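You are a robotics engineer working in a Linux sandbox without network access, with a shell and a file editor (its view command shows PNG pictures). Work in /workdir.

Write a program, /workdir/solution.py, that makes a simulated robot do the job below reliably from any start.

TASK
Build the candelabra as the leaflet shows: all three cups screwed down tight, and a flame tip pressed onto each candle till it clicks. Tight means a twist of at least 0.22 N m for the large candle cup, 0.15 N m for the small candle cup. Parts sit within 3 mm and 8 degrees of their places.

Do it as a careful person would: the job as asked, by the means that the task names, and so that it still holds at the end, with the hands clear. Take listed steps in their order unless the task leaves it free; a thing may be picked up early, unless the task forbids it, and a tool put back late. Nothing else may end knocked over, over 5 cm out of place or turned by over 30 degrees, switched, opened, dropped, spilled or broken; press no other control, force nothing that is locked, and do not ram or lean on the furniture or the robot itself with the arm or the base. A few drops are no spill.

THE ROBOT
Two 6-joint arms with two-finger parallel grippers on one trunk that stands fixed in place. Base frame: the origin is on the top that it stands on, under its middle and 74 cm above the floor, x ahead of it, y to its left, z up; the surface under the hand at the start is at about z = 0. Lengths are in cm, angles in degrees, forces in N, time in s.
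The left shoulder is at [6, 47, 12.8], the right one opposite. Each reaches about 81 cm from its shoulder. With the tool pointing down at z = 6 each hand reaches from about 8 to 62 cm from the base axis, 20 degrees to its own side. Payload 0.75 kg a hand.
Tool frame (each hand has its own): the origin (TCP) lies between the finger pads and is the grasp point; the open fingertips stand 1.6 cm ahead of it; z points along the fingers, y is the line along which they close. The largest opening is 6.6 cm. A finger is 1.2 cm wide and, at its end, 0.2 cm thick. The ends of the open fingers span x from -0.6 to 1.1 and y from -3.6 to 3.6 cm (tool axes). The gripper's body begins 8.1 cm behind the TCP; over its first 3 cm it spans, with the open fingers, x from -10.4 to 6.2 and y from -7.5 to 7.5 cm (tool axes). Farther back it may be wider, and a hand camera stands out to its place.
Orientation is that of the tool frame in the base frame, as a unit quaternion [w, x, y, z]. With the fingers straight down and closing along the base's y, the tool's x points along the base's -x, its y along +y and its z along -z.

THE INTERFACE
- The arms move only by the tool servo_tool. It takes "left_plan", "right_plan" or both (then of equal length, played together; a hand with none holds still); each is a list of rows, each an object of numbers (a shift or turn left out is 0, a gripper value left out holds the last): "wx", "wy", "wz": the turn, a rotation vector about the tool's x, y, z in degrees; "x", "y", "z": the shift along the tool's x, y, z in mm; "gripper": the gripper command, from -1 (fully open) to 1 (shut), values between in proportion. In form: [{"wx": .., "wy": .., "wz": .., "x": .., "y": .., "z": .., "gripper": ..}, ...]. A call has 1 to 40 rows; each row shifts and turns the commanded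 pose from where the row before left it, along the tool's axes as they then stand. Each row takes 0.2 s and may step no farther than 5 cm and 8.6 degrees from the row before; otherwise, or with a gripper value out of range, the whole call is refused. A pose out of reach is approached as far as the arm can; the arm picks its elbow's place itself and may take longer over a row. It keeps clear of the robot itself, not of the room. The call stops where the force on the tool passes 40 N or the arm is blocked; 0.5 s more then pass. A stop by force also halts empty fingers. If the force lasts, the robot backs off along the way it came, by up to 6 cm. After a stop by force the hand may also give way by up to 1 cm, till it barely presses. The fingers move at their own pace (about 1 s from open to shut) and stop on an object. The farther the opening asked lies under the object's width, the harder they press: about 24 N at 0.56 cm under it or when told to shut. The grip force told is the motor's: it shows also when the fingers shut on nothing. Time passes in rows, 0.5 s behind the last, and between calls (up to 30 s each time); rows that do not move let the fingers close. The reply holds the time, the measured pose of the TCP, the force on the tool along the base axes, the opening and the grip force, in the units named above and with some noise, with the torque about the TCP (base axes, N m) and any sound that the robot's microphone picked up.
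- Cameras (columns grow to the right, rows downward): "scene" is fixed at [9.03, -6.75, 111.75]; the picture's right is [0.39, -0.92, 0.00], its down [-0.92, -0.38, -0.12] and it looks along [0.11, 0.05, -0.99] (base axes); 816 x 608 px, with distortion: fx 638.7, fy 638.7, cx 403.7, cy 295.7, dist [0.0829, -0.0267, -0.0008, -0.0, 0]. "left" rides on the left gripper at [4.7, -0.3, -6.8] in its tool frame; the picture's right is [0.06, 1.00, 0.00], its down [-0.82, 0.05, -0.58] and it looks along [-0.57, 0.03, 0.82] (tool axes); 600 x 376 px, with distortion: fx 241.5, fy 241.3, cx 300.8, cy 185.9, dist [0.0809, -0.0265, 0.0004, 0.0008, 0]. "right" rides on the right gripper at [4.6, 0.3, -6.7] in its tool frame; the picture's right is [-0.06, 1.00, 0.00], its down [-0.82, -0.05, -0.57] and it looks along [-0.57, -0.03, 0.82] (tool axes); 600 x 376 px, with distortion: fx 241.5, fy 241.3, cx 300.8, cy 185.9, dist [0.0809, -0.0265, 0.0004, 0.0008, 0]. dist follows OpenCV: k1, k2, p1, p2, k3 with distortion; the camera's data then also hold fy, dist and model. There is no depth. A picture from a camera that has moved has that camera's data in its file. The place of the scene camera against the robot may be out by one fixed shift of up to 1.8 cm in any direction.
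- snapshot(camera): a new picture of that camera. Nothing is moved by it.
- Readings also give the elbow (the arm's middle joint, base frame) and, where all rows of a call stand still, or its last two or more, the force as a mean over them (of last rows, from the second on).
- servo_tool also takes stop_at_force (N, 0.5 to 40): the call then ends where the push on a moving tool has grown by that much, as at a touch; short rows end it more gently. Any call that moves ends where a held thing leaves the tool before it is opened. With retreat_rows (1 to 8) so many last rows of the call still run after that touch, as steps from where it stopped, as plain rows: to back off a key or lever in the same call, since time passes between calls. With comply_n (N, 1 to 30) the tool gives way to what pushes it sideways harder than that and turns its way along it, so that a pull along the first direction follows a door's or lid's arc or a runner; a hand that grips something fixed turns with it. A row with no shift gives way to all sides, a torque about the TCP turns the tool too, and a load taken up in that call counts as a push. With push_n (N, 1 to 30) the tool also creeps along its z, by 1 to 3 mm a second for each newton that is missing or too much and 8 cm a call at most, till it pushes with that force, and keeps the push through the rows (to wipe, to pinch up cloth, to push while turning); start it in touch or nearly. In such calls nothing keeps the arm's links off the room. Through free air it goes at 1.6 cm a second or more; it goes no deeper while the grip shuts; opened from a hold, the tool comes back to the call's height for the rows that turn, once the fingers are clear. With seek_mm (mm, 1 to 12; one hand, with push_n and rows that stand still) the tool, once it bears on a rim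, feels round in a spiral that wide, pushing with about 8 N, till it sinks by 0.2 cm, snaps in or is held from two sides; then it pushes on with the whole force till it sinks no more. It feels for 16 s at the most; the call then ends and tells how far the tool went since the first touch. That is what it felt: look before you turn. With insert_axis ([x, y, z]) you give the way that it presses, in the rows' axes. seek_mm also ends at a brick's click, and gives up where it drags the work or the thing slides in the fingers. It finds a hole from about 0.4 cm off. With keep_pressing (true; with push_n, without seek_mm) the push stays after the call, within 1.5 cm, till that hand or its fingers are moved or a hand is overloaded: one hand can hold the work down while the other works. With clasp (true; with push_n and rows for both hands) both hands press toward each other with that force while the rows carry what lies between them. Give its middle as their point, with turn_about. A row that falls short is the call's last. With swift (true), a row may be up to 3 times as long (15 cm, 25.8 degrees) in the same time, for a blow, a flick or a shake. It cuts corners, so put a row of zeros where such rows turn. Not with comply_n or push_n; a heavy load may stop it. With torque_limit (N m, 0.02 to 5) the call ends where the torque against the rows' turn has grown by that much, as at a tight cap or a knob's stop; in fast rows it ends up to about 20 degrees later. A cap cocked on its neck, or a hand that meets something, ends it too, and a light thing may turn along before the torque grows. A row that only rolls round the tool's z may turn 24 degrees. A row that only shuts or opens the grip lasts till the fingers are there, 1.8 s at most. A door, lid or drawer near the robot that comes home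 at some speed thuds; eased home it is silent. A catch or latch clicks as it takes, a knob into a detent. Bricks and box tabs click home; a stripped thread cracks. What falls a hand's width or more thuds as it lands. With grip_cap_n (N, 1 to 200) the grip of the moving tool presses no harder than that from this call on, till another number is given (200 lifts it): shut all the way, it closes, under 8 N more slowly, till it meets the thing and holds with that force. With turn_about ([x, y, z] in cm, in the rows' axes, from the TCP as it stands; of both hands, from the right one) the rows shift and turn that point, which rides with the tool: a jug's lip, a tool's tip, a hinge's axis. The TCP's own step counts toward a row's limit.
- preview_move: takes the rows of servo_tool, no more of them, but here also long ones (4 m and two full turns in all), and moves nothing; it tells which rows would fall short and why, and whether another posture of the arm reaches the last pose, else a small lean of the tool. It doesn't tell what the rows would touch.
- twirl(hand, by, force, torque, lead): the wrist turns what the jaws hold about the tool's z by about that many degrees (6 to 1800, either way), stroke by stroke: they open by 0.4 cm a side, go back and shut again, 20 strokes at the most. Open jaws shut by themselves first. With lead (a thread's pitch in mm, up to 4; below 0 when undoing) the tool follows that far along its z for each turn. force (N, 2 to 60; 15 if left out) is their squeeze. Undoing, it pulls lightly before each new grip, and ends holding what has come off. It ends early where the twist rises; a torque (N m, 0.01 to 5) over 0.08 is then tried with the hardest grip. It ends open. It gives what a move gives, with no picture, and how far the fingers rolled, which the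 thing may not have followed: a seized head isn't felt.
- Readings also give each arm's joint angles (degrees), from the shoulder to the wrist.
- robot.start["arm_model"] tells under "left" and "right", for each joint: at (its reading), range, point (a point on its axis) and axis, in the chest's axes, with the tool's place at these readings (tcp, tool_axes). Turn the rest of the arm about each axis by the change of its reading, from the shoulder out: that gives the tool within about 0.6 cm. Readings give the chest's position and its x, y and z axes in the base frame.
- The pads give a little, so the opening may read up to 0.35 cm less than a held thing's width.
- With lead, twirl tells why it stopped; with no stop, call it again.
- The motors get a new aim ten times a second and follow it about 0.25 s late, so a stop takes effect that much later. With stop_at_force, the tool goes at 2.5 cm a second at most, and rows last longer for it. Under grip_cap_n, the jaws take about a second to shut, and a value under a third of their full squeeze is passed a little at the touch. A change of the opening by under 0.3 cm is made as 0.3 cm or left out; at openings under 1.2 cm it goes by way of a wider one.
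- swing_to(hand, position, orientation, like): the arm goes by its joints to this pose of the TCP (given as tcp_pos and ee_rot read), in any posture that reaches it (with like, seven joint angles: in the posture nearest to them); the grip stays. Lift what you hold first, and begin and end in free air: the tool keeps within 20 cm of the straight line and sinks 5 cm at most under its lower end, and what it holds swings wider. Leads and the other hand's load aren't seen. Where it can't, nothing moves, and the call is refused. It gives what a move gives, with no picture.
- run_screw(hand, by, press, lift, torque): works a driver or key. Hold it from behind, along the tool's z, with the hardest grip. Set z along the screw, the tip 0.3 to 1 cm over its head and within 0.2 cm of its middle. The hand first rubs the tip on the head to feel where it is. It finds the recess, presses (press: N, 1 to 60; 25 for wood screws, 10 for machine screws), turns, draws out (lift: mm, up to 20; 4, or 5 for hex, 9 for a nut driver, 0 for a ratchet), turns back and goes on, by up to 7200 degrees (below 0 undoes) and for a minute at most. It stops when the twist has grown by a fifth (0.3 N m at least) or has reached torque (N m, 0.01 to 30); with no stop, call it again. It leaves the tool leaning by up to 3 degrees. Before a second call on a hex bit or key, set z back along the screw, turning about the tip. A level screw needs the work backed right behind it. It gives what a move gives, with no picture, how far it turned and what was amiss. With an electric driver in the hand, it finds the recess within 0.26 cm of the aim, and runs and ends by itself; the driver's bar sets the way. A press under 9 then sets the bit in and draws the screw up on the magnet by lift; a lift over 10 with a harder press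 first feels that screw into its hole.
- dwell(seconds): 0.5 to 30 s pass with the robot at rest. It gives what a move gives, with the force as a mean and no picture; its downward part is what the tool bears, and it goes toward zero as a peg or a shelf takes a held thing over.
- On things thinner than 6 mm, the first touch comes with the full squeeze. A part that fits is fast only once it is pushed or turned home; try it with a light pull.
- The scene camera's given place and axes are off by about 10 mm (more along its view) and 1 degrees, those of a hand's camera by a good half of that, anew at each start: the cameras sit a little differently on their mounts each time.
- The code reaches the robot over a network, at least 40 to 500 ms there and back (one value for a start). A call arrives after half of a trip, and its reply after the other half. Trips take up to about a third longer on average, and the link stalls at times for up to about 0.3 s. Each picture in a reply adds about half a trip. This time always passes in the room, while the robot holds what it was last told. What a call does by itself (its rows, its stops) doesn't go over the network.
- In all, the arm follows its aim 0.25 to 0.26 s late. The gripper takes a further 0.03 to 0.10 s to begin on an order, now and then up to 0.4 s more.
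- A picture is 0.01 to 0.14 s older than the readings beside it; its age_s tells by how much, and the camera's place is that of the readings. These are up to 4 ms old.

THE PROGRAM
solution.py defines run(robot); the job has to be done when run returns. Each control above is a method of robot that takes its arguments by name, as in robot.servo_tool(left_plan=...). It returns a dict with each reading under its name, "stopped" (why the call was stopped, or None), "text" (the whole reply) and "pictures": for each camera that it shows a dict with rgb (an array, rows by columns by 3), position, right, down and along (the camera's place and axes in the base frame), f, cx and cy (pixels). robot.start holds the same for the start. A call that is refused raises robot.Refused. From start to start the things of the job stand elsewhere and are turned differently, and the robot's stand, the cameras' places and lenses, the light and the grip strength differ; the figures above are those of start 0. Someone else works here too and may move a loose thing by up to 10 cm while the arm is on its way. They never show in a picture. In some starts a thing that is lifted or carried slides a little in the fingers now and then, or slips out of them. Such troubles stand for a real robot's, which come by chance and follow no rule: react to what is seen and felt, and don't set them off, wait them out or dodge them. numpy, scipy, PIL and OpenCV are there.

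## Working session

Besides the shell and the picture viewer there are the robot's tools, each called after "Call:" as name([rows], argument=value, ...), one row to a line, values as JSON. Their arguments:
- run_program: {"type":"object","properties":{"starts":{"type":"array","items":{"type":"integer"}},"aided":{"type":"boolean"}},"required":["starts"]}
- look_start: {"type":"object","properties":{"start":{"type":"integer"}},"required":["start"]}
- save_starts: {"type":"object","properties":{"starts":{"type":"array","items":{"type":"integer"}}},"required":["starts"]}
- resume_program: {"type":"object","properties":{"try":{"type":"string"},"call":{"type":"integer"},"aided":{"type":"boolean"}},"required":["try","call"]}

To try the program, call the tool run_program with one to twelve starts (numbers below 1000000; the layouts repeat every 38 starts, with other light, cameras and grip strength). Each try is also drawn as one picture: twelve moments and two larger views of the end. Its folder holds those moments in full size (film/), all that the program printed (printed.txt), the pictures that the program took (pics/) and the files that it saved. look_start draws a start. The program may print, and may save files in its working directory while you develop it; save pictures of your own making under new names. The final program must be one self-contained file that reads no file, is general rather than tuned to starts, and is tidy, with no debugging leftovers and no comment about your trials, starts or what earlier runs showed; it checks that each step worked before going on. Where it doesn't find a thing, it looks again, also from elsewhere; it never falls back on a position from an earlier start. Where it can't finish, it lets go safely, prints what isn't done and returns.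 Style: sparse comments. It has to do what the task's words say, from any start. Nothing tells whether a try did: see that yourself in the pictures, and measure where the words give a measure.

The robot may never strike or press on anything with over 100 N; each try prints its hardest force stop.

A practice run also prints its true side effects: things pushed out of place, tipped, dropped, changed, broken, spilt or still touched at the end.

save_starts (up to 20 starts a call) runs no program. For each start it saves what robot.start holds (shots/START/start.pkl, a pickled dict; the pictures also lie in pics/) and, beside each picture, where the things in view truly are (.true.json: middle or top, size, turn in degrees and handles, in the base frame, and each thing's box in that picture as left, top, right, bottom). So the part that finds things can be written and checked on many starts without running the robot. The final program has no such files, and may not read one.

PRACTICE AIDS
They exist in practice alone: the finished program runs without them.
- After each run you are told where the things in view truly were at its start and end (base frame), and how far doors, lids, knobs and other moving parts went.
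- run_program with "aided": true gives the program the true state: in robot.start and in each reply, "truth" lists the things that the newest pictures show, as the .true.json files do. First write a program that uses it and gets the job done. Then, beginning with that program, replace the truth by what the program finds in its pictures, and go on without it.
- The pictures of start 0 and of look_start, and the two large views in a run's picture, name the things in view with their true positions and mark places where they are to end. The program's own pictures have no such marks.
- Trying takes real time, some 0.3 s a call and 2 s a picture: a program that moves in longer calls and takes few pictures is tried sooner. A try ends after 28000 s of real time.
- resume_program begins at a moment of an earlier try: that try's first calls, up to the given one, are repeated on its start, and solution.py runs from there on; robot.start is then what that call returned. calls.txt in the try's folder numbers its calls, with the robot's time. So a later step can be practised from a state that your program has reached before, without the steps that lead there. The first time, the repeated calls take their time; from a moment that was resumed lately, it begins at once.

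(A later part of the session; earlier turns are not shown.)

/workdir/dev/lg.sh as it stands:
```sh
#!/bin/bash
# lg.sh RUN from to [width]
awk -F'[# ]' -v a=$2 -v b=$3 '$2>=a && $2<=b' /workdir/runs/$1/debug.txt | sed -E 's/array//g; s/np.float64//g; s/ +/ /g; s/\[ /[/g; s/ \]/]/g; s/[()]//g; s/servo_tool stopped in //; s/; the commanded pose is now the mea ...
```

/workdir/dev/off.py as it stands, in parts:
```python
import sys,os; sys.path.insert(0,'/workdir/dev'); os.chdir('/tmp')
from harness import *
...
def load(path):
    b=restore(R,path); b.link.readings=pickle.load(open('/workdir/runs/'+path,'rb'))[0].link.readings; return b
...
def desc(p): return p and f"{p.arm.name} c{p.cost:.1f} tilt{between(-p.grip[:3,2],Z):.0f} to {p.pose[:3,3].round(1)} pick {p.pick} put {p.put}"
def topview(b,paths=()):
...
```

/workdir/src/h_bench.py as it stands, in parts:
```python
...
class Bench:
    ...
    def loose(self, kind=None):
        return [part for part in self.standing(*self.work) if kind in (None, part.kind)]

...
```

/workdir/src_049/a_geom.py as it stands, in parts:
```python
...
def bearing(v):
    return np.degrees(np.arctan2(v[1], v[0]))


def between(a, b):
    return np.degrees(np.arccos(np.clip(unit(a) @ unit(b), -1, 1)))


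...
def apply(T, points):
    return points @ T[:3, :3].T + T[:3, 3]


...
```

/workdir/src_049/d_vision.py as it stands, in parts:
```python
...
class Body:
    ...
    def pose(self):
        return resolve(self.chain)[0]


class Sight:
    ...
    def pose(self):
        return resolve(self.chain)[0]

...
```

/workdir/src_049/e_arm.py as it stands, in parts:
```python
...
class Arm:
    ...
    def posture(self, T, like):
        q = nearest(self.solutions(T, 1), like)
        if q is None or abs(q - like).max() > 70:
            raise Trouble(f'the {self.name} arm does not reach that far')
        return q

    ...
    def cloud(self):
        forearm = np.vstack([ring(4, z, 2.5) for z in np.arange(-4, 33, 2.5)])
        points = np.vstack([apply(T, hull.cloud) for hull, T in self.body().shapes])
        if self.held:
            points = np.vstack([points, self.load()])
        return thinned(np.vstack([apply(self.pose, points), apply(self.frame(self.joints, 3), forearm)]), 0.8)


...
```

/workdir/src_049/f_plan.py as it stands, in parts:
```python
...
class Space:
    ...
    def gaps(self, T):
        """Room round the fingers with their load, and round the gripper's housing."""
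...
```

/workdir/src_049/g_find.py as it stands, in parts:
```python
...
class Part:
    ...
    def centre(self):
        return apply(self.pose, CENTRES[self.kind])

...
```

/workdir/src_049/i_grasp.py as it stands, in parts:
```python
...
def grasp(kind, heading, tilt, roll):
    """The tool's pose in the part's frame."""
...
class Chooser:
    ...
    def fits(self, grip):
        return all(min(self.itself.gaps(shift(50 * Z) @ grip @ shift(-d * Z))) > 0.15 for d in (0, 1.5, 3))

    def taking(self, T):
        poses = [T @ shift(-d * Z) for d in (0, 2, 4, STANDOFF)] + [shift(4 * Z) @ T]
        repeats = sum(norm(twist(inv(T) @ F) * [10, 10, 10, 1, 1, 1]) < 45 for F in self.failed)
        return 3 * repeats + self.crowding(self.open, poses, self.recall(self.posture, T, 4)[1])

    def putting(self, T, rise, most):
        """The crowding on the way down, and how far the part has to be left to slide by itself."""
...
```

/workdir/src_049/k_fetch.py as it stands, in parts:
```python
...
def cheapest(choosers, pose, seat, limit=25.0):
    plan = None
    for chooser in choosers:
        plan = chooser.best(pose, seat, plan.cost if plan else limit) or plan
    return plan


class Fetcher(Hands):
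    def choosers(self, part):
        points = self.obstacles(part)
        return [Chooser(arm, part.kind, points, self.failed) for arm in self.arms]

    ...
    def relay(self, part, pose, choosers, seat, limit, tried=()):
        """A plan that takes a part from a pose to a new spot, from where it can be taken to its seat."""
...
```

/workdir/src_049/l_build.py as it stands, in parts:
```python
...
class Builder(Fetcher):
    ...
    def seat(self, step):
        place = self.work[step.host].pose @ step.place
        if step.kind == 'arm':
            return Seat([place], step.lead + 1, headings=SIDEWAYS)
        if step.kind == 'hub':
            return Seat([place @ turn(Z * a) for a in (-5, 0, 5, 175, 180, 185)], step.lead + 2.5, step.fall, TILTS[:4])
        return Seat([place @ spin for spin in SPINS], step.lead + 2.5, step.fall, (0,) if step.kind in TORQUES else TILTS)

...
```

```bash
cd /workdir; dev/lg.sh 049_start109 50 330 230 | grep -v "^#[0-9]* c \|review\|FOUND \[\]" | head -70
```

```text
#50 CHECKPOINT survey cpu 81.84 t 120.8 17:16 MB 259
#50 site [23. 10. 0.] [39.66 -0.04 0.] ['hub']
#50 PLAN hub [22.6 15.64 1.38] left aside cost 1.42 tilt 25.0 fall 0.0 [16. 26. 0.] [-71. 24. 101. 17. 78. 35.] [-59. 9. 126. -5. 72. -8.]
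#52 resight hub 1.06 [22.59 15.71 1.38] tilt 0.01 [[22.0, 16.0, 1.4], -20.0, 0]
#55 resight hub 1.08 [22.6 15.69 1.38] tilt 0.02 [[22.0, 16.0, 1.4], -20.0, 0]
#62 reached -0.1 [0. , -0.06, 0.08], [-0.31, 0.09, 0.01]
#69 hold hub [0.89 0.89 0.19 0.16 0.21 0.85 0.83] open 5.31 [-0.01 0. -0.06 -0.03 -0.22 -0.02]
#70 STOP row 11 left hand: the held thing left the tool
#70 TROUBLE the left hand lost its load | play < travel < <genexpr> < <genexpr> < go < set_down < put_aside < prepare < attempt
#77 FOUND ['hub', [19.48, 22.61, 1.38], 0.0, [[18.9, 22.9, 1.4], 25.0, 0]] missing []
#77 site [23. 10. 0.] [39.66 -0.04 0.] []
#77 PLAN foot [39.66 -0.04 9.85] left True cost 0.92 tilt 45.0 fall 0.0 [23. 10. 0.] [-52. 16. 89. -10. 33. 17.] [-68. -15. 127. 15. 27. -16.]
#79 resight foot 0.87 [39.79 0.01 9.85] tilt 0.03 [[39.2, 0.5, 9.9], 174.0, 0]
#83 resight foot 0.8 [39.82 -0.01 9.85] tilt 0.02 [[39.2, 0.5, 9.9], 174.0, 0]
#90 reached -0.01 [-0.02, 0.04, -0.03], [-0.08, 0.06, -0.06]
#97 hold foot [0.89 0.86 0.81 0.88 0.82 0.84 0.48] open 0.74 [0.11 0.01 0.06 0.09 -0.05 -0.09]
#98 STOP row 6 left hand: the force on the tool passed its limit at 40 N the readings are from after the stop
#98 TROUBLE the arm met something on its way | travel < <genexpr> < <genexpr> < go < set_down < prepare < attempt
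#98 PLAN foot [39.82 -0.01 9.85] left aside cost 0.43 tilt 44.95 fall 0.0 [40. 0. 0.] [-51. 17. 82. -6. 46. 17.] [-52. 16. 88. -10. 34. 18.]
#100 hold foot [0.9 0.9 0.89 0.82 0.86 0.82 0.82] open 0.74 [0.02 -0. 0.03 0.19 0.24 -0.19]
#113 resight foot 0.79 [40.28 0.05 9.84] tilt 0.0 [[40.0, 0.1, 9.9], 175.0, 0]
#120 site [23. 10. 0.] [40.48 -0.49 0.] []
#120 PLAN foot [40.48 -0.49 9.85] left True cost 1.01 tilt 45.0 fall 0.0 [23. 10. 0.] [-52. 18. 86. -10. 34. 18.] [-68. -15. 127. 15. 27. -16.]
#124 resight foot 0.84 [40.57 -0.41 9.84] tilt 0.02 [[40.0, 0.1, 9.9], 175.0, 0]
#128 resight foot 0.82 [40.58 -0.39 9.85] tilt 0.03 [[40.0, 0.1, 9.9], 175.0, 0]
#135 reached 0.03 [0.02, 0.14, -0.16], [0.4 , 0.34, 0.33]
#142 hold foot [0.74 0.86 0.86 0.83 0.83 0.82 0.54] open 0.74 [0.17 0.01 0.13 0.11 0.19 -0.11]
#143 STOP row 6 left hand: the force on the tool passed its limit at 40 N the readings are from after the stop
#143 TROUBLE the arm met something on its way | travel < <genexpr> < <genexpr> < go < set_down < prepare < attempt
#143 PLAN foot [40.58 -0.39 9.85] left aside cost 0.42 tilt 45.19 fall 0.0 [40. 0. 0.] [-51. 19. 79. -7. 48. 17.] [-52. 16. 88. -10. 34. 18.]
#145 hold foot [0.86 0.86 0.84 0.84 0.86 0.85 0.83] open 0.74 [-0.01 -0. 0.04 0.09 0.26 -0.09]
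#148 STOP row 1 left hand: the force on the tool passed its limit at 40 N the readings are from after the stop
#148 TROUBLE the hand met something | creep < lower < set_down < put_aside < let_go < attempt
#148 PLAN foot [40.58 -0.39 9.85] left aside cost 0.4 tilt 45.46 fall 0.0 [40. 0. 0.] [-52. 18. 84. -9. 39. 17.] [-52. 16. 89. -10. 33. 18.]
#150 hold foot [0.9 0.88 0.9 0.85 0.89 0.87 0.84] open 0.74 [-0.01 -0. 0.01 0. 0.22 -0.]
#155 STOP row 1 left hand: the force on the tool passed its limit at 40 N the readings are from after the stop
#155 TROUBLE the hand met something | creep < lower < set_down < put_aside < let_go < attempt
#155 PLAN foot [40.58 -0.39 9.85] left aside cost 0.38 tilt 45.68 fall 0.0 [40. 0. 0.] [-52. 17. 86. -10. 35. 18.] [-52. 16. 89. -10. 33. 18.]
#157 hold foot [0.84 0.8 0.82 0.82 0.82 0.8 0.74] open 0.74 [-0.05 0. 0.13 0.24 -0.29 -0.25]
#170 resight foot 0.75 [40.25 -0.59 9.85] tilt 0.02 [[39.8, -0.1, 9.9], 180.0, 0]
#177 site [23. 10. 0.] [40.25 -0.79 0.] []
#177 PLAN foot [40.25 -0.79 9.85] left True cost 1.03 tilt 45.0 fall 0.0 [23. 10. 0.] [-52. 18. 86. -9. 34. 17.] [-68. -15. 127. 15. 27. -16.]
#181 resight foot 0.89 [40.32 -0.69 9.84] tilt 0.01 [[39.8, -0.1, 9.9], 180.0, 0]
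#185 resight foot 0.83 [40.34 -0.64 9.85] tilt 0.02 [[39.8, -0.1, 9.9], 180.0, 0]
#192 reached -0.05 [-0.05, 0.06, -0.01], [0.01, 0.2 , -0.02]
#199 hold foot [0.8 0.89 0.8 0.89 0.79 0.75 0.73] open 0.76 [-0.13 0.01 -0.08 0.08 -0.16 -0.08]
#200 STOP row 6 left hand: the force on the tool passed its limit at 40 N the readings are from after the stop
#200 TROUBLE the arm met something on its way | travel < <genexpr> < <genexpr> < go < set_down < prepare < attempt
#200 PLAN foot [40.33 -0.65 9.85] left aside cost 0.41 tilt 44.84 fall 0.0 [40. 0. 0.] [-51. 19. 79. -6. 47. 16.] [-52. 17. 88. -10. 34. 18.]
#202 hold foot [0.92 0.92 0.8 0.81 0.8 0.77 0.79] open 0.76 [0.01 -0. -0.01 0.04 0.13 -0.04]
#206 STOP row 2 left hand: the force on the tool passed its limit at 40 N the readings are from after the stop
#206 TROUBLE the hand met something | creep < lower < set_down < put_aside < let_go < attempt
#206 PLAN foot [40.33 -0.65 9.85] left aside cost 0.4 tilt 44.97 fall 0.0 [40. 0. 0.] [-52. 18. 86. -9. 37. 18.] [-52. 17. 88. -10. 33. 18.]
#208 hold foot [0.92 0.91 0.81 0.9 0.86 0.88 0.81] open 0.76 [-0.04 0. 0.09 0.02 -0.48 -0.03]
#220 resight foot 0.79 [40.41 -0.92 9.85] tilt 0.01 [[40.0, -0.6, 9.9], -179.0, 0]
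#227 site [23. 10. 0.] [40.4 -1.21 0.] []
#227 PLAN foot [40.4 -1.21 9.85] left True cost 1.09 tilt 45.0 fall 0.0 [23. 10. 0.] [-52. 19. 85. -9. 35. 17.] [-68. -15. 127. 15. 27. -16.]
#231 resight foot 0.82 [40.48 -1.08 9.85] tilt 0.01 [[40.0, -0.6, 9.9], -179.0, 0]
#235 resight foot 0.81 [40.45 -0.99 9.85] tilt 0.01 [[40.0, -0.6, 9.9], -179.0, 0]
#242 reached -0.05 [0.02, 0.07, 0.02], [-0.15, 0.1 , 0.03]
#249 hold foot [0.9 0.89 0.89 0.89 0.79 0.76 0.55] open 0.76 [-0.17 0.01 0.05 -0.01 -0.06 0.01]
#250 STOP row 6 left hand: the force on the tool passed its limit at 40 N the readings are from after the stop
#250 TROUBLE the arm met something on its way | travel < <genexpr> < <genexpr> < go < set_down < prepare < attempt
#250 PLAN foot [40.45 -0.99 9.85] left aside cost 0.39 tilt 44.94 fall 0.0 [40. 0. 0.] [-51. 20. 78. -6. 47. 16.] [-52. 16. 89. -10. 33. 18.]
#252 hold foot [0.92 0.84 0.91 0.92 0.83 0.82 0.83] open 0.76 [0.02 -0. -0.02 -0.05 0.24 0.05]
#257 STOP row 1 left hand: the force on the tool passed its limit at 40 N the readings are from after the stop
#257 TROUBLE the hand met something | creep < lower < set_down < put_aside < let_go < attempt
#257 PLAN foot [40.45 -0.99 9.85] left aside cost 0.38 tilt 45.19 fall 0.0 [40. 0. 0.] [-52. 17. 87. -10. 35. 18.] [-52. 16. 89. -10. 33. 18.]
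#259 hold foot [0.9 0.87 0.87 0.84 0.79 0.79 0.81] open 0.76 [-0.04 0. 0.05 0.22 -0.71 -0.22]
#271 resight foot 0.84 [40.77 -0.73 9.85] tilt 0.01 [[40.3, -0.3, 9.9], -176.0, 0]
```

```bash
cd /workdir && for r in 111 153 114; do echo == $r; n=$(grep -n "neither hand" runs/049_start$r/debug.txt | head -1 | sed -E 's/.*#([0-9]+) .*/\1/'); dev/lg.sh 049_start$r $((n-22)) $((n+25)) 260 | grep -v "^#[0-9]* c \|review" | head -20; done
```

```text
== 111
#679 stuck 0.99 [1.9, 3.7, 7.8]
#680 down 0.72
#682 stuck 0.5 [-2.1, 3.8, 11.5]
#683 down 0.4
#685 stuck 0.31 [-2.0, 2.2, 6.9]
#686 down 0.2
#688 down 0.12
#698 gauge f69 b64 v57 uc77 lp66 a69 h73 lc77 foot [0.01 0.06 0.09 -0.38 0.42 -1.9]
#698 CONFIRM arm 0.69 [-0.03 -0.02 0.01 1.53 0.83 0.] [17.02 -8.61 13.48] [[16.4, -8.8, 13.5], 176.0, 1] [[21.5, -9.2, 9.9], 25.0, 0]
#699 CHECKPOINT 7 cpu 137.39 t 958.3 17:32 MB 272
#699 TROUBLE neither hand can take the arm to its place | make_room < fetch < bring < fit < attempt
#706 gauge f66 b0 v41 uc56 lp77 a49 h64 lc82 foot [0.09 -0.13 0.15 -0.09 -0.22 -2.4]
#706 FOUND ['arm', [39.22, -3.44, 0.72], 91.47174731884945, [[38.4, -3.9, 0.7], 5.0, 90]] missing []
#706 TROUBLE neither hand can take the arm to its place | make_room < fetch < bring < fit < attempt
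#712 gauge f70 b0 v40 uc58 lp78 a54 h73 lc85 foot [0.03 0.02 0.1 -0.08 -0.28 -0.49]
#712 FOUND ['arm', [39.29, -3.41, 0.73], 93.51012658002035, [[38.4, -3.9, 0.7], 5.0, 90]] missing []
#712 TROUBLE neither hand can take the arm to its place | make_room < fetch < bring < fit < attempt
#718 gauge f71 b0 v45 uc61 lp74 a49 h72 lc79 foot [-0.02 -0.02 0.15 -0. -0.21 0.21]
#718 FOUND ['arm', [39.24, -3.4 , 0.7], 91.03297843151981, [[38.4, -3.9, 0.7], 5.0, 90]] missing []
#718 TROUBLE neither hand can take the arm to its place | make_room < fetch < bring < fit < attempt
== 153
#673 hold flame [0.65 0.65 0.65 0.41 0.6 0.57 0.37] open 1.35 [0.01 0.01 -0.03 0.88 0.54 0.2]
#675 hold flame [0.78 0.75 0.71 0.72 0.14 0.7 0.68] open 1.35 [-0.02 0. 0.04 0.78 -0.49 0.18]
#689 resight flame 0.74 [21.97 29.98 1.5] tilt 0.02 []
#689 TROUBLE neither hand can take the arm to its place | make_room < fetch < bring < fit < attempt
#696 gauge h44 b57 lc0 lp0 v53 uc51 a67 f80 foot [0.02 0.11 0.12 0.49 0.1 1.74]
#696 FOUND ['arm', [31.68, 38.84, 0.78], 91.52731811138356, [[31.4, 38.8, 0.7], -126.0, 90]] missing []
#696 TROUBLE neither hand can take the arm to its place | make_room < fetch < bring < fit < attempt
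#702 gauge h45 b63 lc0 lp0 v49 uc52 a65 f82 foot [-0.01 -0.03 0.12 0.31 0.1 1.83]
#702 FOUND ['arm', [31.72, 38.83, 0.74], 91.66747341045134, [[31.4, 38.8, 0.7], -126.0, 90]] missing []
#702 TROUBLE neither hand can take the arm to its place | make_room < fetch < bring < fit < attempt
#708 gauge h53 b68 lc0 lp0 v52 uc50 a59 f83 foot [-0.04 -0.27 0.12 0.49 0.11 1.76]
#708 FOUND ['arm', [31.72, 38.82, 0.76], 91.6314104958189, [[31.4, 38.8, 0.7], -126.0, 90]] missing []
#708 TROUBLE neither hand can take the arm to its place | make_room < fetch < bring < fit < attempt
#714 gauge h52 b68 lc0 lp0 v50 uc47 a60 f80 foot [0. -0.01 0.1 0.41 0.07 1.5]
#714 FOUND ['arm', [31.76, 38.8 , 0.75], 92.55346499834668, [[31.4, 38.8, 0.7], -126.0, 90]] missing []
#714 TROUBLE neither hand can take the arm to its place | make_room < fetch < bring < fit < attempt
== 114
#668 hold arm [0.08 0.1 0.1 0.09 0.08 0.08 0.71] open 1.83 [0.09 -0.01 0.26 0.32 3.06 -0.27]
#682 resight arm 0.67 [13.98 -3.85 0.46] tilt 89.89 [[13.6, -3.7, 0.7], 32.0, 90]
#689 gauge f75 h59 lc62 b41 v62 uc64 lp47 foot [-0.08 0.14 0.16 -0.37 -0.3 -0.12]
#689 gauge f77 h60 lc62 b41 v58 uc67 lp49 foot [-0. 0. 0.16 -0.39 -0.3 -0.1]
#689 FOUND [] missing []
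#689 TROUBLE neither hand can take the arm to its place | make_room < fetch < bring < fit < attempt
#696 gauge f71 h74 lc47 b0 v39 uc61 lp63 foot [-0.2 -0.04 0.02 0.37 -0.62 -1.01]
#696 gauge f71 h76 lc46 b0 v43 uc61 lp61 foot [-0. -0. 0.02 0.37 -0.63 -0.27]
#696 FOUND ['arm', [49.24, 13.98, 0.77], 92.78746658989851, [[48.7, 13.8, 0.7], -94.0, 90]] missing []
#696 TROUBLE neither hand can take the arm to its place | make_room < fetch < bring < fit < attempt
#702 gauge f68 h75 lc50 b0 v38 uc63 lp64 foot [-0.01 -0.02 0.05 0.27 -0.54 -0.45]
#702 gauge f68 h77 lc48 b0 v38 uc64 lp64 foot [0. 0. 0.05 0.26 -0.53 -0.05]
#702 FOUND ['arm', [49.25, 13.95, 0.76], 92.79768163914537, [[48.7, 13.8, 0.7], -94.0, 90]] missing []
#702 TROUBLE neither hand can take the arm to its place | make_room < fetch < bring < fit < attempt
#708 gauge f75 h77 lc54 b0 v43 uc61 lp64 foot [-0. -0. 0.07 0.36 -0.59 -0.58]
#708 gauge f76 h79 lc53 b0 v46 uc61 lp63 foot [-0. -0. 0.07 0.38 -0.6 -0.17]
#708 FOUND ['arm', [49.26, 13.96, 0.76], 93.34554045659051, [[48.7, 13.8, 0.7], -94.0, 90]] missing []
#708 TROUBLE neither hand can take the arm to its place | make_room < fetch < bring < fit < attempt
#714 gauge f70 h75 lc53 b0 v41 uc64 lp64 foot [0.02 0.04 0.03 0.37 -0.57 -0.2]
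#714 gauge f72 h76 lc50 b0 v39 uc64 lp65 foot [0. -0. 0.03 0.36 -0.57 -0.1]
```

```bash
cd /workdir && cat > /tmp/t2.py <<'E'
import sys; sys.path.insert(0,'/workdir/dev')
from off import *
for run,n in (('049_start111',7),('049_start153',7),('049_start114',6)):
    b=load(f'{run}/ck_{n}.pkl'); seat=b.seat(STEPS[n])
    print(run,'site',b.site[:3,3].round(1),'hub',round(bearing(b.work[3].pose[:,0])),'seat',seat.poses[0][:3,3].round(1),round(bearing(seat.poses[0][:,0])),'tilt',between(seat.poses[0][:3,2],Z).round(1))
    part=b.loose('arm')[0]
    for c in b.choosers(part):
        rows=[]
        for tilt in seat.tilts:
            for h in seat.headings:
                for roll in (0,180):
                    g=grasp('arm',h,tilt,roll); T=seat.poses[0]@g
                    p,q=c.posture(T,seat.rise)
                    if p<25:
                        rows.append((round(p,1),tilt,h,roll,round(c.putting(T,seat.rise,0)[0],1),c.fits(g)))
        print(c.arm.name,len(rows),sorted(r for r in rows if r[4]<99)[:8])
E
python3 /tmp/t2.py; sed -n 95,101p runs/049_start109/calls.txt | cut -c1-400
```

```text
049_start111 site [22.2 -9.   0. ] hub 177 seat [24.  -9.1 10.2] -3 tilt 0.5
left 54 [(np.float64(0.1), 35, 270, 0, np.float64(1.1), True), (np.float64(0.1), 35, 270, 180, np.float64(1.1), True), (np.float64(0.1), 45, 270, 0, np.float64(0.8), True), (np.float64(0.1), 45, 270, 180, np.float64(0.7), True), (np.float64(0.2), 45, 255, 0, np.float64(0.5), True), (np.float64(0.2), 45, 255, 180, np.float64(0.5), True), (np.float64(0.3), 55, 255, 0, np.float64(0.4), True), (np.float64(0.3), 55, 270, 0, np.float64(0.6), True)]
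right 90 [(np.float64(0.0), 0, 60, 0, np.float64(1.7), True), (np.float64(0.0), 0, 75, 0, np.float64(1.5), True), (np.float64(0.0), 0, 90, 0, np.float64(1.5), True), (np.float64(0.0), 0, 90, 180, np.float64(1.5), True), (np.float64(0.0), 0, 105, 0, np.float64(1.5), True), (np.float64(0.0), 0, 105, 180, np.float64(1.5), True), (np.float64(0.0), 0, 120, 0, np.float64(1.6), True), (np.float64(0.0), 0, 120, 180, np.float64(1.7), True)]
049_start153 site [20.3  9.   0. ] hub -25 seat [18.7  9.8 10.2] 155 tilt 1.0
left 112 [(np.float64(0.0), 0, 60, 0, np.float64(1.6), True), (np.float64(0.0), 0, 60, 180, np.float64(1.5), True), (np.float64(0.0), 0, 75, 0, np.float64(1.5), True), (np.float64(0.0), 0, 75, 180, np.float64(1.4), True), (np.float64(0.0), 0, 90, 0, np.float64(1.4), True), (np.float64(0.0), 0, 90, 180, np.float64(1.4), True), (np.float64(0.0), 0, 105, 0, np.float64(1.4), True), (np.float64(0.0), 0, 120, 0, np.float64(1.5), True)]
right 57 [(np.float64(2.2), 80, 300, 180, np.float64(2.1), True)]
049_start114 site [19.4 10.2  0. ] hub 179 seat [17.7 10.2 10.2] 179 tilt 0.8
left 102 [(np.float64(0.0), 0, 60, 0, np.float64(1.7), True), (np.float64(0.0), 0, 60, 180, np.float64(1.6), True), (np.float64(0.0), 0, 75, 0, np.float64(1.6), True), (np.float64(0.0), 0, 75, 180, np.float64(1.5), True), (np.float64(0.0), 0, 90, 0, np.float64(1.5), True), (np.float64(0.0), 0, 105, 0, np.float64(1.5), True), (np.float64(0.0), 0, 120, 0, np.float64(1.6), True), (np.float64(0.0), 0, 240, 0, np.float64(1.6), True)]
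right 66 [(np.float64(0.0), 25, 255, 0, np.float64(0.9), True), (np.float64(0.0), 25, 270, 0, np.float64(1.4), True), (np.float64(0.0), 35, 270, 0, np.float64(1.7), True), (np.float64(0.0), 45, 270, 0, np.float64(1.7), True), (np.float64(0.3), 25, 255, 180, np.float64(1.2), True), (np.float64(0.4), 55, 285, 0, np.float64(1.1), True), (np.float64(0.4), 55, 285, 180, np.float64(1.1), True), (np.float64(0.8), 15, 255, 0, np.float64(1.2), True)]
95 197.6 s servo_tool
96 199.3 s servo_tool
97 199.6 s snapshot
98 201.9 s servo_tool
99 203.9 s servo_tool
100 204.1 s snapshot
101 205.9 s servo_tool
```

```bash
cd /workdir && cat > /tmp/t2.py <<'E'
import sys; sys.path.insert(0,'/workdir/dev')
from off import *
for run,n in (('049_start111',7),('049_start153',7),('049_start114',6)):
    b=load(f'{run}/ck_{n}.pkl'); seat=b.seat(STEPS[n])
    for part in b.loose('arm'):
        ch=b.choosers(part)
        print(run,part.centre.round(1),between(part.pose[:3,2],Z).round(),part.cloud()[:,2].min().round(2),desc(cheapest(ch,part.pose,seat)),'| relay',desc(b.relay(part,part.pose,ch,seat,25)))
        for c in ch:
            rows=[]
            for tilt in seat.tilts:
                for h in range(0,360,15):
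                    for roll in (0,180):
                        g=grasp('arm',h,tilt,roll); T=part.pose@g
                        p,q=c.posture(T,4)
                        if p<25:
                            rows.append((float(round(p,1)),tilt,h,roll,float(round(c.taking(T),1)),c.fits(g),np.round(c.open.gaps(T),2).tolist()))
            print('  ',c.arm.name,len(rows),len([r for r in rows if r[4]<99]),sorted(rows,key=lambda r:-r[6][0])[:4])
E
python3 /tmp/t2.py
```

```text
049_start111 [39.1 -3.6  0.7] 91.0 0.0 None | relay None
   left 0 0 []
   right 199 0 [(0.0, 80, 270, 0, inf, True, [0.3, -0.27]), (0.0, 80, 270, 180, inf, True, [0.29, -0.18]), (0.1, 65, 270, 0, inf, True, [0.21, -0.37]), (0.1, 65, 270, 180, inf, True, [0.19, -0.37])]
049_start153 [31.7 38.8  0.7] 91.0 0.0 None | relay None
   left 133 5 [(0.0, 80, 270, 0, 1.1, True, [0.3, 4.32]), (0.0, 80, 270, 180, 1.0, True, [0.29, 5.18]), (0.9, 65, 270, 0, inf, True, [0.21, 1.51]), (0.8, 65, 270, 180, 1.2, True, [0.18, 4.12])]
   right 0 0 []
049_start114 [20.  36.2  0.8] 91.0 0.0 None | relay left c2.3 tilt80 to [39.4 -7.3  0.9] pick [-34.11  -7.03 143.38   6.44  55.1  -11.93] put [ -60.16   42.77   65.36   -4.39   63.4  -146.61]
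   left 153 8 [(0.0, 80, 270, 0, 0.8, True, [0.44, 5.08]), (1.0, 80, 270, 180, 1.1, True, [0.43, 2.35]), (0.0, 80, 255, 0, 0.9, True, [0.36, 5.37]), (0.0, 65, 270, 0, 1.1, True, [0.35, 2.69])]
   right 0 0 []
049_start114 [49.  14.   0.7] 93.0 0.0 None | relay left c2.6 tilt65 to [ 19.4 -21.3   0.9] pick [-47.49  31.85  89.61  27.35  37.43 -62.1 ] put [-83.35  49.51  55.63  -2.79  50.21   9.96]
   left 201 6 [(0.0, 80, 270, 0, 1.2, True, [0.28, 2.56]), (0.0, 80, 270, 180, 1.1, True, [0.27, 3.33]), (0.1, 65, 270, 0, inf, True, [0.2, -0.48]), (0.1, 65, 270, 180, 1.4, True, [0.17, 2.24])]
   right 43 0 [(4.3, 65, 240, 0, inf, True, [-0.28, 0.61]), (1.0, 80, 225, 0, inf, True, [-0.49, 1.66]), (1.3, 80, 225, 180, inf, True, [-0.5, 1.63]), (2.4, 55, 240, 180, inf, True, [-0.55, 0.21])]
```

```bash
cd /workdir && sed -n 1,60p src/b_shapes.py | grep -n "cloud" ; grep -n "def ring" -A4 src/a_geom.py; cat > /tmp/t2.py <<'E'
import sys; sys.path.insert(0,'/workdir/dev')
from off import *
ims=[]
for run,n in (('049_start111',7),('049_start153',7),('049_start114',6)):
    b=load(f'{run}/ck_{n}.pkl'); seat=b.seat(STEPS[n])
    topview(b); ims.append(cv2.imread('/workdir/v/a.png')[100:,100:880])
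    for part in b.loose('arm'):
        ch=b.choosers(part); print(run,apply(part.pose,GRIPS['arm'].point).round(2),part.pose[2,:3].round(2))
        for c in ch:
            for tilt in (35,45,55,65,80):
                rows=[]
                for h in (90,270):
                    for roll in (0,180):
                        g=grasp('arm',h,tilt,roll); T=part.pose@g
                        p,q=c.posture(T,4)
                        if p<25:
                            rows.append(f'{h}/{roll} p{p:.1f} t{c.taking(T):.1f} {c.fits(g)} {np.round(c.open.gaps(T),2)} seat {c.posture(seat.poses[0]@g,seat.rise)[0]:.1f}')
                if rows: print('  ',c.arm.name,tilt,rows)
cv2.imwrite('/workdir/v/a.png',cv2.resize(np.hstack(ims),None,fx=.7,fy=.7,interpolation=cv2.INTER_AREA))
E
python3 /tmp/t2.py
```

```text
21:        self.cloud = thinned(np.vstack([ring(r, z, 0.3) for r, z in rings]), 0.45)
049_start111 [42.09 -4.68  0.91] [ 0.07  1.   -0.01]
   right 35 ['270/0 p0.7 tinf True [-0.2  -2.74] seat inf', '270/180 p0.6 tinf True [-0.14 -1.04] seat inf']
   right 45 ['270/0 p0.4 tinf True [ 0.15 -1.55] seat inf', '270/180 p0.4 tinf True [ 0.11 -1.12] seat inf']
   right 55 ['270/0 p0.2 tinf True [ 0.17 -0.74] seat inf', '270/180 p0.2 tinf True [ 0.14 -0.37] seat inf']
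   right 65 ['270/0 p0.1 tinf True [ 0.21 -0.37] seat inf', '270/180 p0.1 tinf True [ 0.19 -0.37] seat inf']
   right 80 ['270/0 p0.0 tinf True [ 0.3  -0.27] seat inf', '270/180 p0.0 tinf True [ 0.29 -0.18] seat inf']
049_start153 [28.87 37.17  0.91] [ 0.08  1.   -0.01]
   left 55 ['270/0 p2.1 tinf True [0.17 0.31] seat inf', '270/180 p2.1 tinf True [0.14 0.99] seat inf']
   left 65 ['270/0 p0.9 tinf True [0.21 1.51] seat inf', '270/180 p0.8 t1.2 True [0.18 4.12] seat inf']
   left 80 ['270/0 p0.0 t1.1 True [0.3  4.32] seat inf', '270/180 p0.0 t1.0 True [0.29 5.18] seat inf']
049_start114 [22.45 38.29  1.09] [ 0.1   0.99 -0.01]
   left 35 ['270/0 p0.0 tinf True [ 0.29 -2.59] seat inf']
   left 45 ['270/0 p0.0 tinf True [ 0.29 -1.43] seat inf']
   left 55 ['270/0 p0.0 tinf True [0.31 0.3 ] seat inf']
   left 65 ['270/0 p0.0 t1.1 True [0.35 2.69] seat inf']
   left 80 ['270/0 p0.0 t0.8 True [0.44 5.08] seat inf', '270/180 p1.0 t1.1 True [0.43 2.35] seat inf']
049_start114 [47.49 11.12  0.92] [ 0.09  0.99 -0.05]
   left 35 ['270/0 p0.9 tinf True [-0.85 -3.32] seat inf', '270/180 p0.9 tinf True [-0.83 -1.  ] seat inf']
   left 45 ['270/0 p0.6 tinf True [-0.42 -2.34] seat inf', '270/180 p0.6 tinf True [-0.24 -0.52] seat inf']
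   left 55 ['270/0 p0.3 tinf True [-0.09 -1.91] seat inf', '270/180 p0.3 t2.4 True [0.13 0.69] seat inf']
   left 65 ['270/0 p0.1 tinf True [ 0.2  -0.48] seat inf', '270/180 p0.1 t1.4 True [0.17 2.24] seat inf']
   left 80 ['270/0 p0.0 t1.2 True [0.28 2.56] seat inf', '270/180 p0.0 t1.1 True [0.27 3.33] seat inf']
```

View /workdir/v/a.png

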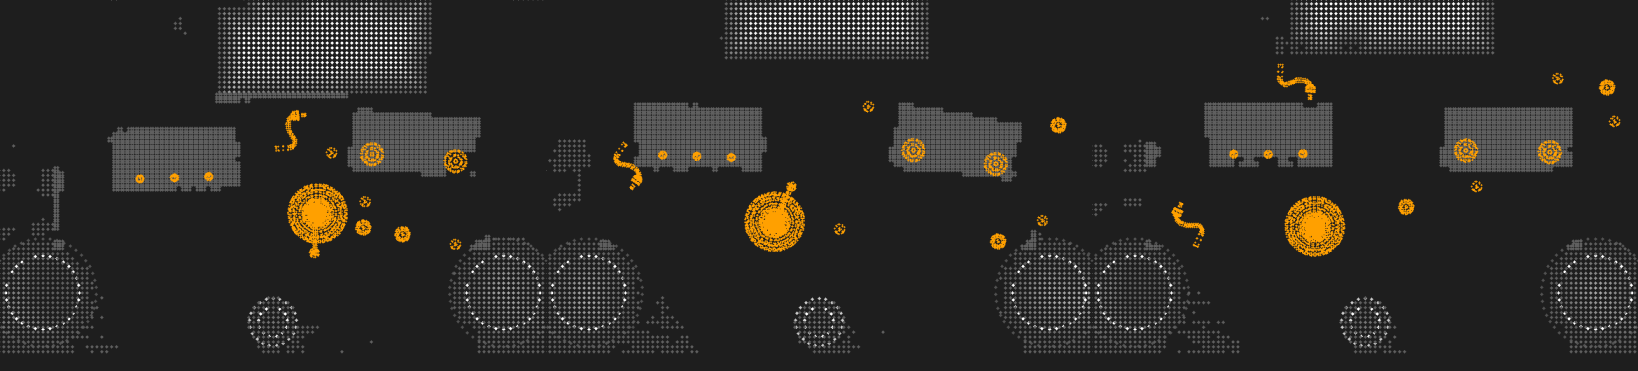

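```bash
cd /workdir && python3 - <<'E'
import pickle,cv2,numpy as np
d=pickle.load(open('runs/049_start111/log.pkl','rb'))
ims=[d['start']['pictures']['scene']['rgb'][60:436,100:700]]+[e['pic']['rgb'] for e in d['log'] if True]
sel=[ims[i] for i in (0,4,8,15,19,18)]
cv2.imwrite('v/a.png',np.vstack([np.hstack(sel[:3]),np.hstack(sel[3:])])[...,::-1])
E
ls runs/049_start111/film | head -20
```

```text
00_0s.png
01_36s.png
02_74s.png
03_139s.png
04_193s.png
05_271s.png
06_420s.png
07_579s.png
08_760s.png
09_895s.png
10_1064s.png
11_1274s.png
```

View /workdir/v/a.png

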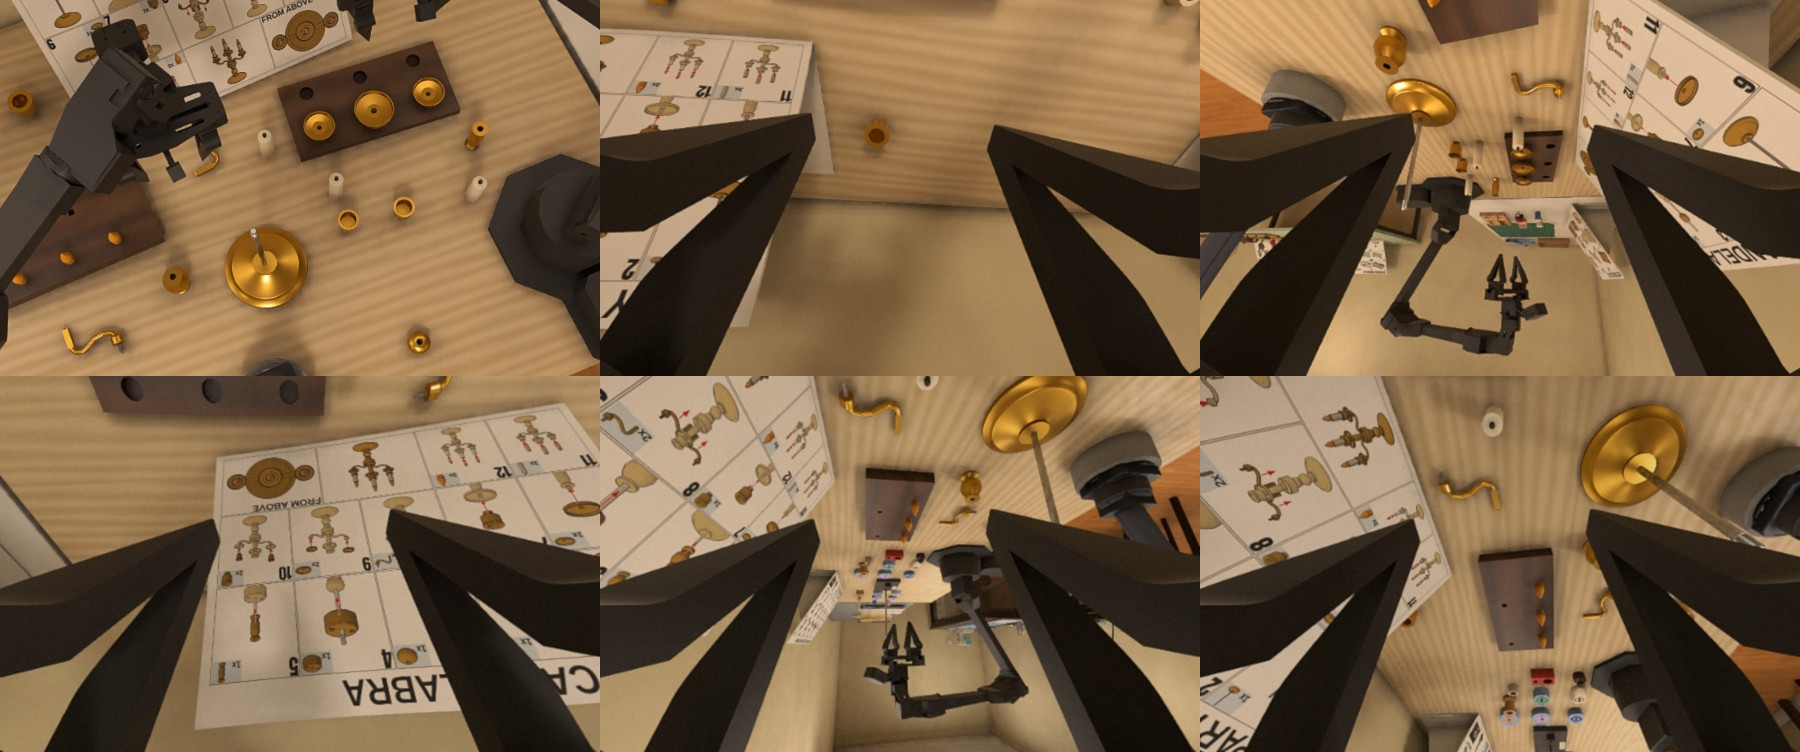

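View /workdir/runs/049_start111/film.png

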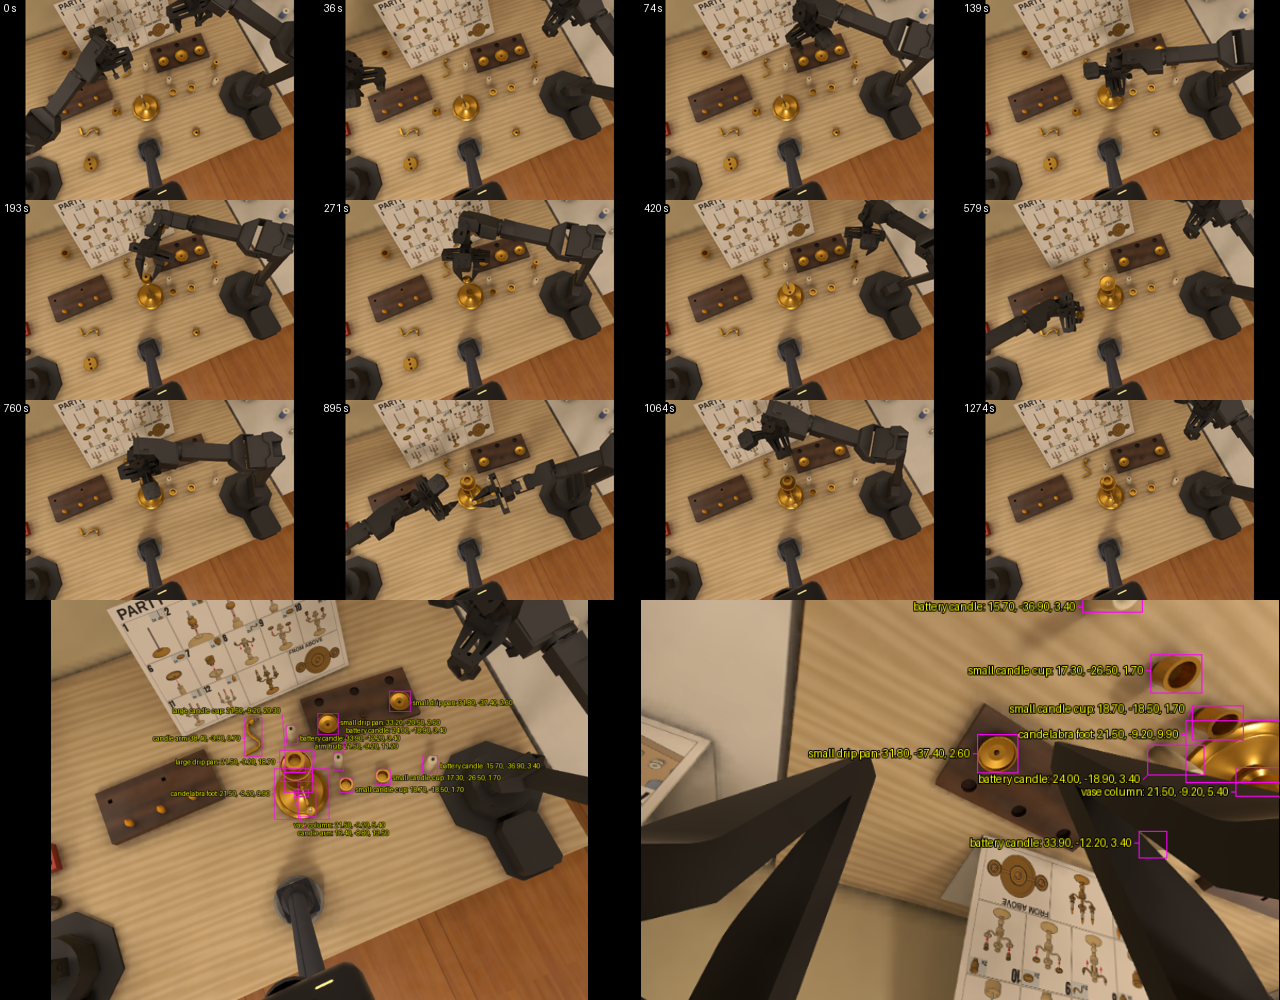

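```bash
cd /workdir && ls dev; grep -h "PLAN foot" runs/04[269]*/debug.txt | grep -v aside | sed -E 's/ +/ /g; s/\[ /[/g' | cut -c1-170 | awk '{k=$4 $5 $6; print}' | head -5; for d in runs/04[269]_*; do f=$d/debug.txt; p=$(grep -m1 "PLAN foot" $f | sed -E 's/ +/ /g; s/\[ /[/g; s/.*PLAN foot //; s/True cost//; s/fall 0.0//' | cut -c1-150); s=$(grep -c "on its way.*set_down < prepare" $f); [ -n "$p" ] && echo "$(basename $d) stops=$s $p"; done
```

```text
__pycache__
ck.txt
core.py
drop.py
ed.py
exp_flame.py
exp_flame2.py
fing.py
flames.py
harness.py
holds.py
holdset.pkl
holdset.py
kin.py
lg.sh
lib.py
make.py
models.py
off.py
plansim.py
prof.py
replay.py
sheet.py
show.py
surv.py
t1.py
t10.py
t11.py
t12.py
t13.py
t14.py
t15.py
t16.py
t17.py
t18.py
t19.py
t2.py
t20.py
t21.py
t22.py
t23.py
t24.py
t25.py
t26.py
t27.py
t3.py
t4.py
t5.py
t6.py
t7.py
t8.py
t9.py
vis.py
whole.py
#50 PLAN foot [16.48 -2.72 9.85] left True cost 0.53 tilt 35.0 fall 0.0 [20. -11. 0.] [-76. 10. 95. -8. 43. 24.] [-75. 27. 68. -7. 52. 23.]
#85 PLAN foot [43.03 -9.46 9.85] right True cost 0.45 tilt 25.0 fall 0.0 [22. -8. 0.] [45. 17. 81. 2. 58. -1.] [69. -3. 107. -3. 52. 10.]
#132 PLAN foot [42.03 -10.17 9.85] right True cost 0.45 tilt 25.0 fall 0.0 [20. -8. 0.] [45. 14. 84. 2. 57. -1.] [72. -4. 108. -4. 52. 14.]
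#85 PLAN foot [34.43 -5.17 9.85] left True cost 0.46 tilt 35.0 fall 0.0 [21. -9. 0.] [-60. 25. 72. -2. 49. -1.] [-74. 22. 77. -3. 47. 2.]
#50 PLAN foot [28.1 -1.76 9.85] left True cost 0.45 tilt 35.0 fall 0.0 [24. -10. 0.] [-68. 14. 89. 7. 42. -11.] [-72. 26. 70. -1. 49. 3.]
042_start42 stops=0 [16.48 -2.72 9.85] left  0.53 tilt 35.0  [20. -11. 0.] [-76. 10. 95. -8. 43. 24.] [-75. 27. 68. -7. 52. 23.]
042_start43 stops=1 [43.03 -9.46 9.85] right  0.45 tilt 25.0  [22. -8. 0.] [45. 17. 81. 2. 58. -1.] [69. -3. 107. -3. 52. 10.]
042_start48 stops=0 [34.43 -5.17 9.85] left  0.46 tilt 35.0  [21. -9. 0.] [-60. 25. 72. -2. 49. -1.] [-74. 22. 77. -3. 47. 2.]
042_start56 stops=0 [28.1 -1.76 9.85] left  0.45 tilt 35.0  [24. -10. 0.] [-68. 14. 89. 7. 42. -11.] [-72. 26. 70. -1. 49. 3.]
042_start58 stops=0 [16.02 -12.96 9.85] right  0.45 tilt 25.0  [21. -10. 0.] [74. -15. 119. -1. 53. -3.] [67. -6. 110. 3. 53. -12.]
042_start65 stops=0 [32.91 3.16 9.85] left  0.45 tilt 25.0  [22. 10. 0.] [-59. 15. 84. -0. 57. 5.] [-69. -6. 110. 5. 52. -8.]
042_start70 stops=0 [13.52 -16.82 9.85] right  0.45 tilt 25.0  [19. -8. 0.] [75. -24. 127. 2. 54. 1.] [69. -5. 109. 5. 53. -6.]
042_start72 stops=0 [35.96 -9.13 9.85] right  0.45 tilt 25.0  [22. -10. 0.] [51. 9. 92. 2. 52. -12.] [66. -5. 110. 3. 49. -12.]
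042_start74 stops=0 [16.82 4.28 9.85] left  0.5 tilt 25.0  [22. 10. 0.] [-76. 0. 103. 1. 51. -0.] [-69. -6. 111. 5. 51. -10.]
046_start100 stops=0 [15.52 -2.31 9.85] right  0.55 tilt 25.0  [23. -10. 0.] [75. 5. 98. 10. 54. -16.] [67. -5. 109. -1. 52. 11.]
046_start101 stops=0 [15.36 -3.74 9.85] left  0.59 tilt 35.0  [21. 9. 0.] [-78. 11. 94. -10. 43. 16.] [-67. -9. 118. -7. 38. 11.]
046_start102 stops=0 [29.1 -13.72 9.85] right  0.45 tilt 25.0  [24. -12. 0.] [55. -5. 110. 3. 51. -5.] [64. -7. 112. -3. 51. 7.]
046_start104 stops=0 [40.86 -10.5 9.85] right  0.45 tilt 35.0  [23. -10. 0.] [47. 8. 97. -2. 40. 6.] [68. -10. 118. -7. 37. 15.]
046_start105 stops=0 [31.16 -4.78 9.85] right  0.45 tilt 35.0  [24. -10. 0.] [60. 6. 100. -1. 39. -0.] [67. -9. 117. -7. 37. 10.]
046_start106 stops=0 [21.17 -18.68 9.85] right  0.45 tilt 25.0  [23. -11. 0.] [64. -21. 125. -4. 52. 3.] [63. -6. 111. 4. 52. -16.]
046_start92 stops=0 [13.51 -8.08 9.85] right  0.52 tilt 25.0  [23. -10. 0.] [80. -8. 112. 1. 48. 6.] [66. -6. 110. -0. 49. 7.]
046_start93 stops=0 [14.43 0.01 9.85] right  0.58 tilt 35.0  [23. -9. 0.] [73. 5. 101. 25. 46. -50.] [69. -9. 117. -8. 37. 9.]
046_start95 stops=0 [29.55 0.89 9.85] left  0.46 tilt 35.0  [22. 9. 0.] [-62. 10. 94. 1. 43. -7.] [-69. -9. 117. 7. 39. -16.]
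046_start97 stops=1 [32.26 -1.58 9.85] left  0.74 tilt 35.0  [22. 8. 0.] [-61. 17. 85. -0. 44. -2.] [-70. -7. 115. 8. 38. -16.]
046_start98 stops=0 [24.99 -4.63 9.85] right  0.45 tilt 25.0  [23. -9. 0.] [67. 5. 97. -3. 54. 9.] [67. -4. 107. -3. 52. 9.]
049_start107 stops=0 [14.91 -9.15 9.85] right  0.45 tilt 35.0  [22. -12. 0.] [77. -14. 122. 3. 35. 7.] [67. -15. 123. -2. 35. 15.]
049_start109 stops=5 [39.66 -0.04 9.85] left  0.92 tilt 45.0  [23. 10. 0.] [-52. 16. 89. -10. 33. 17.] [-68. -15. 127. 15. 27. -16.]
049_start111 stops=0 [18.1 -5.23 9.85] right  0.46 tilt 25.0  [22. -9. 0.] [74. -0. 104. -0. 53. -3.] [65. -4. 108. 4. 53. -13.]
049_start113 stops=0 [33.36 -10.09 9.85] right  0.45 tilt 25.0  [25. -13. 0.] [55. 4. 98. -3. 52. 12.] [61. -9. 113. 2. 49. 0.]
049_start114 stops=0 [37.31 -3.97 9.85] right  1.22 tilt 45.0  [20. 10. 0.] [52. 8. 100. 11. 29. -13.] [77. 18. 86. -4. 33. 7.]
049_start117 stops=0 [28.76 -9.41 9.85] right  0.45 tilt 25.0  [23. -10. 0.] [58. 0. 103. 2. 54. -2.] [66. -6. 109. -2. 54. 8.]
049_start120 stops=0 [22.36 0.05 9.85] right  0.46 tilt 35.0  [23. -9. 0.] [70. 7. 98. 3. 40. -4.] [69. -8. 116. -9. 38. 17.]
049_start121 stops=7 [42.71 3.54 9.85] left  0.96 tilt 45.0  [23. 10. 0.] [-51. 14. 91. 8. 28. -11.] [-76. -12. 124. 39. 33. -57.]
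049_start122 stops=0 [18.81 8.42 9.85] left  0.45 tilt 25.0  [23. 9. 0.] [-72. -5. 110. -0. 50. 2.] [-65. -3. 107. -4. 51. 11.]
049_start123 stops=9 [37.49 -0.47 9.85] right  0.94 tilt 45.0  [23. -10. 0.] [56. 14. 93. 3. 27. -5.] [55. -10. 123. 39. 36. -60.]
049_start153 stops=0 [20.55 17.06 9.85] left  0.45 tilt 25.0  [21. 9. 0.] [-61. -19. 123. -5. 52. 18.] [-68. -5. 109. -2. 52. 10.]
```

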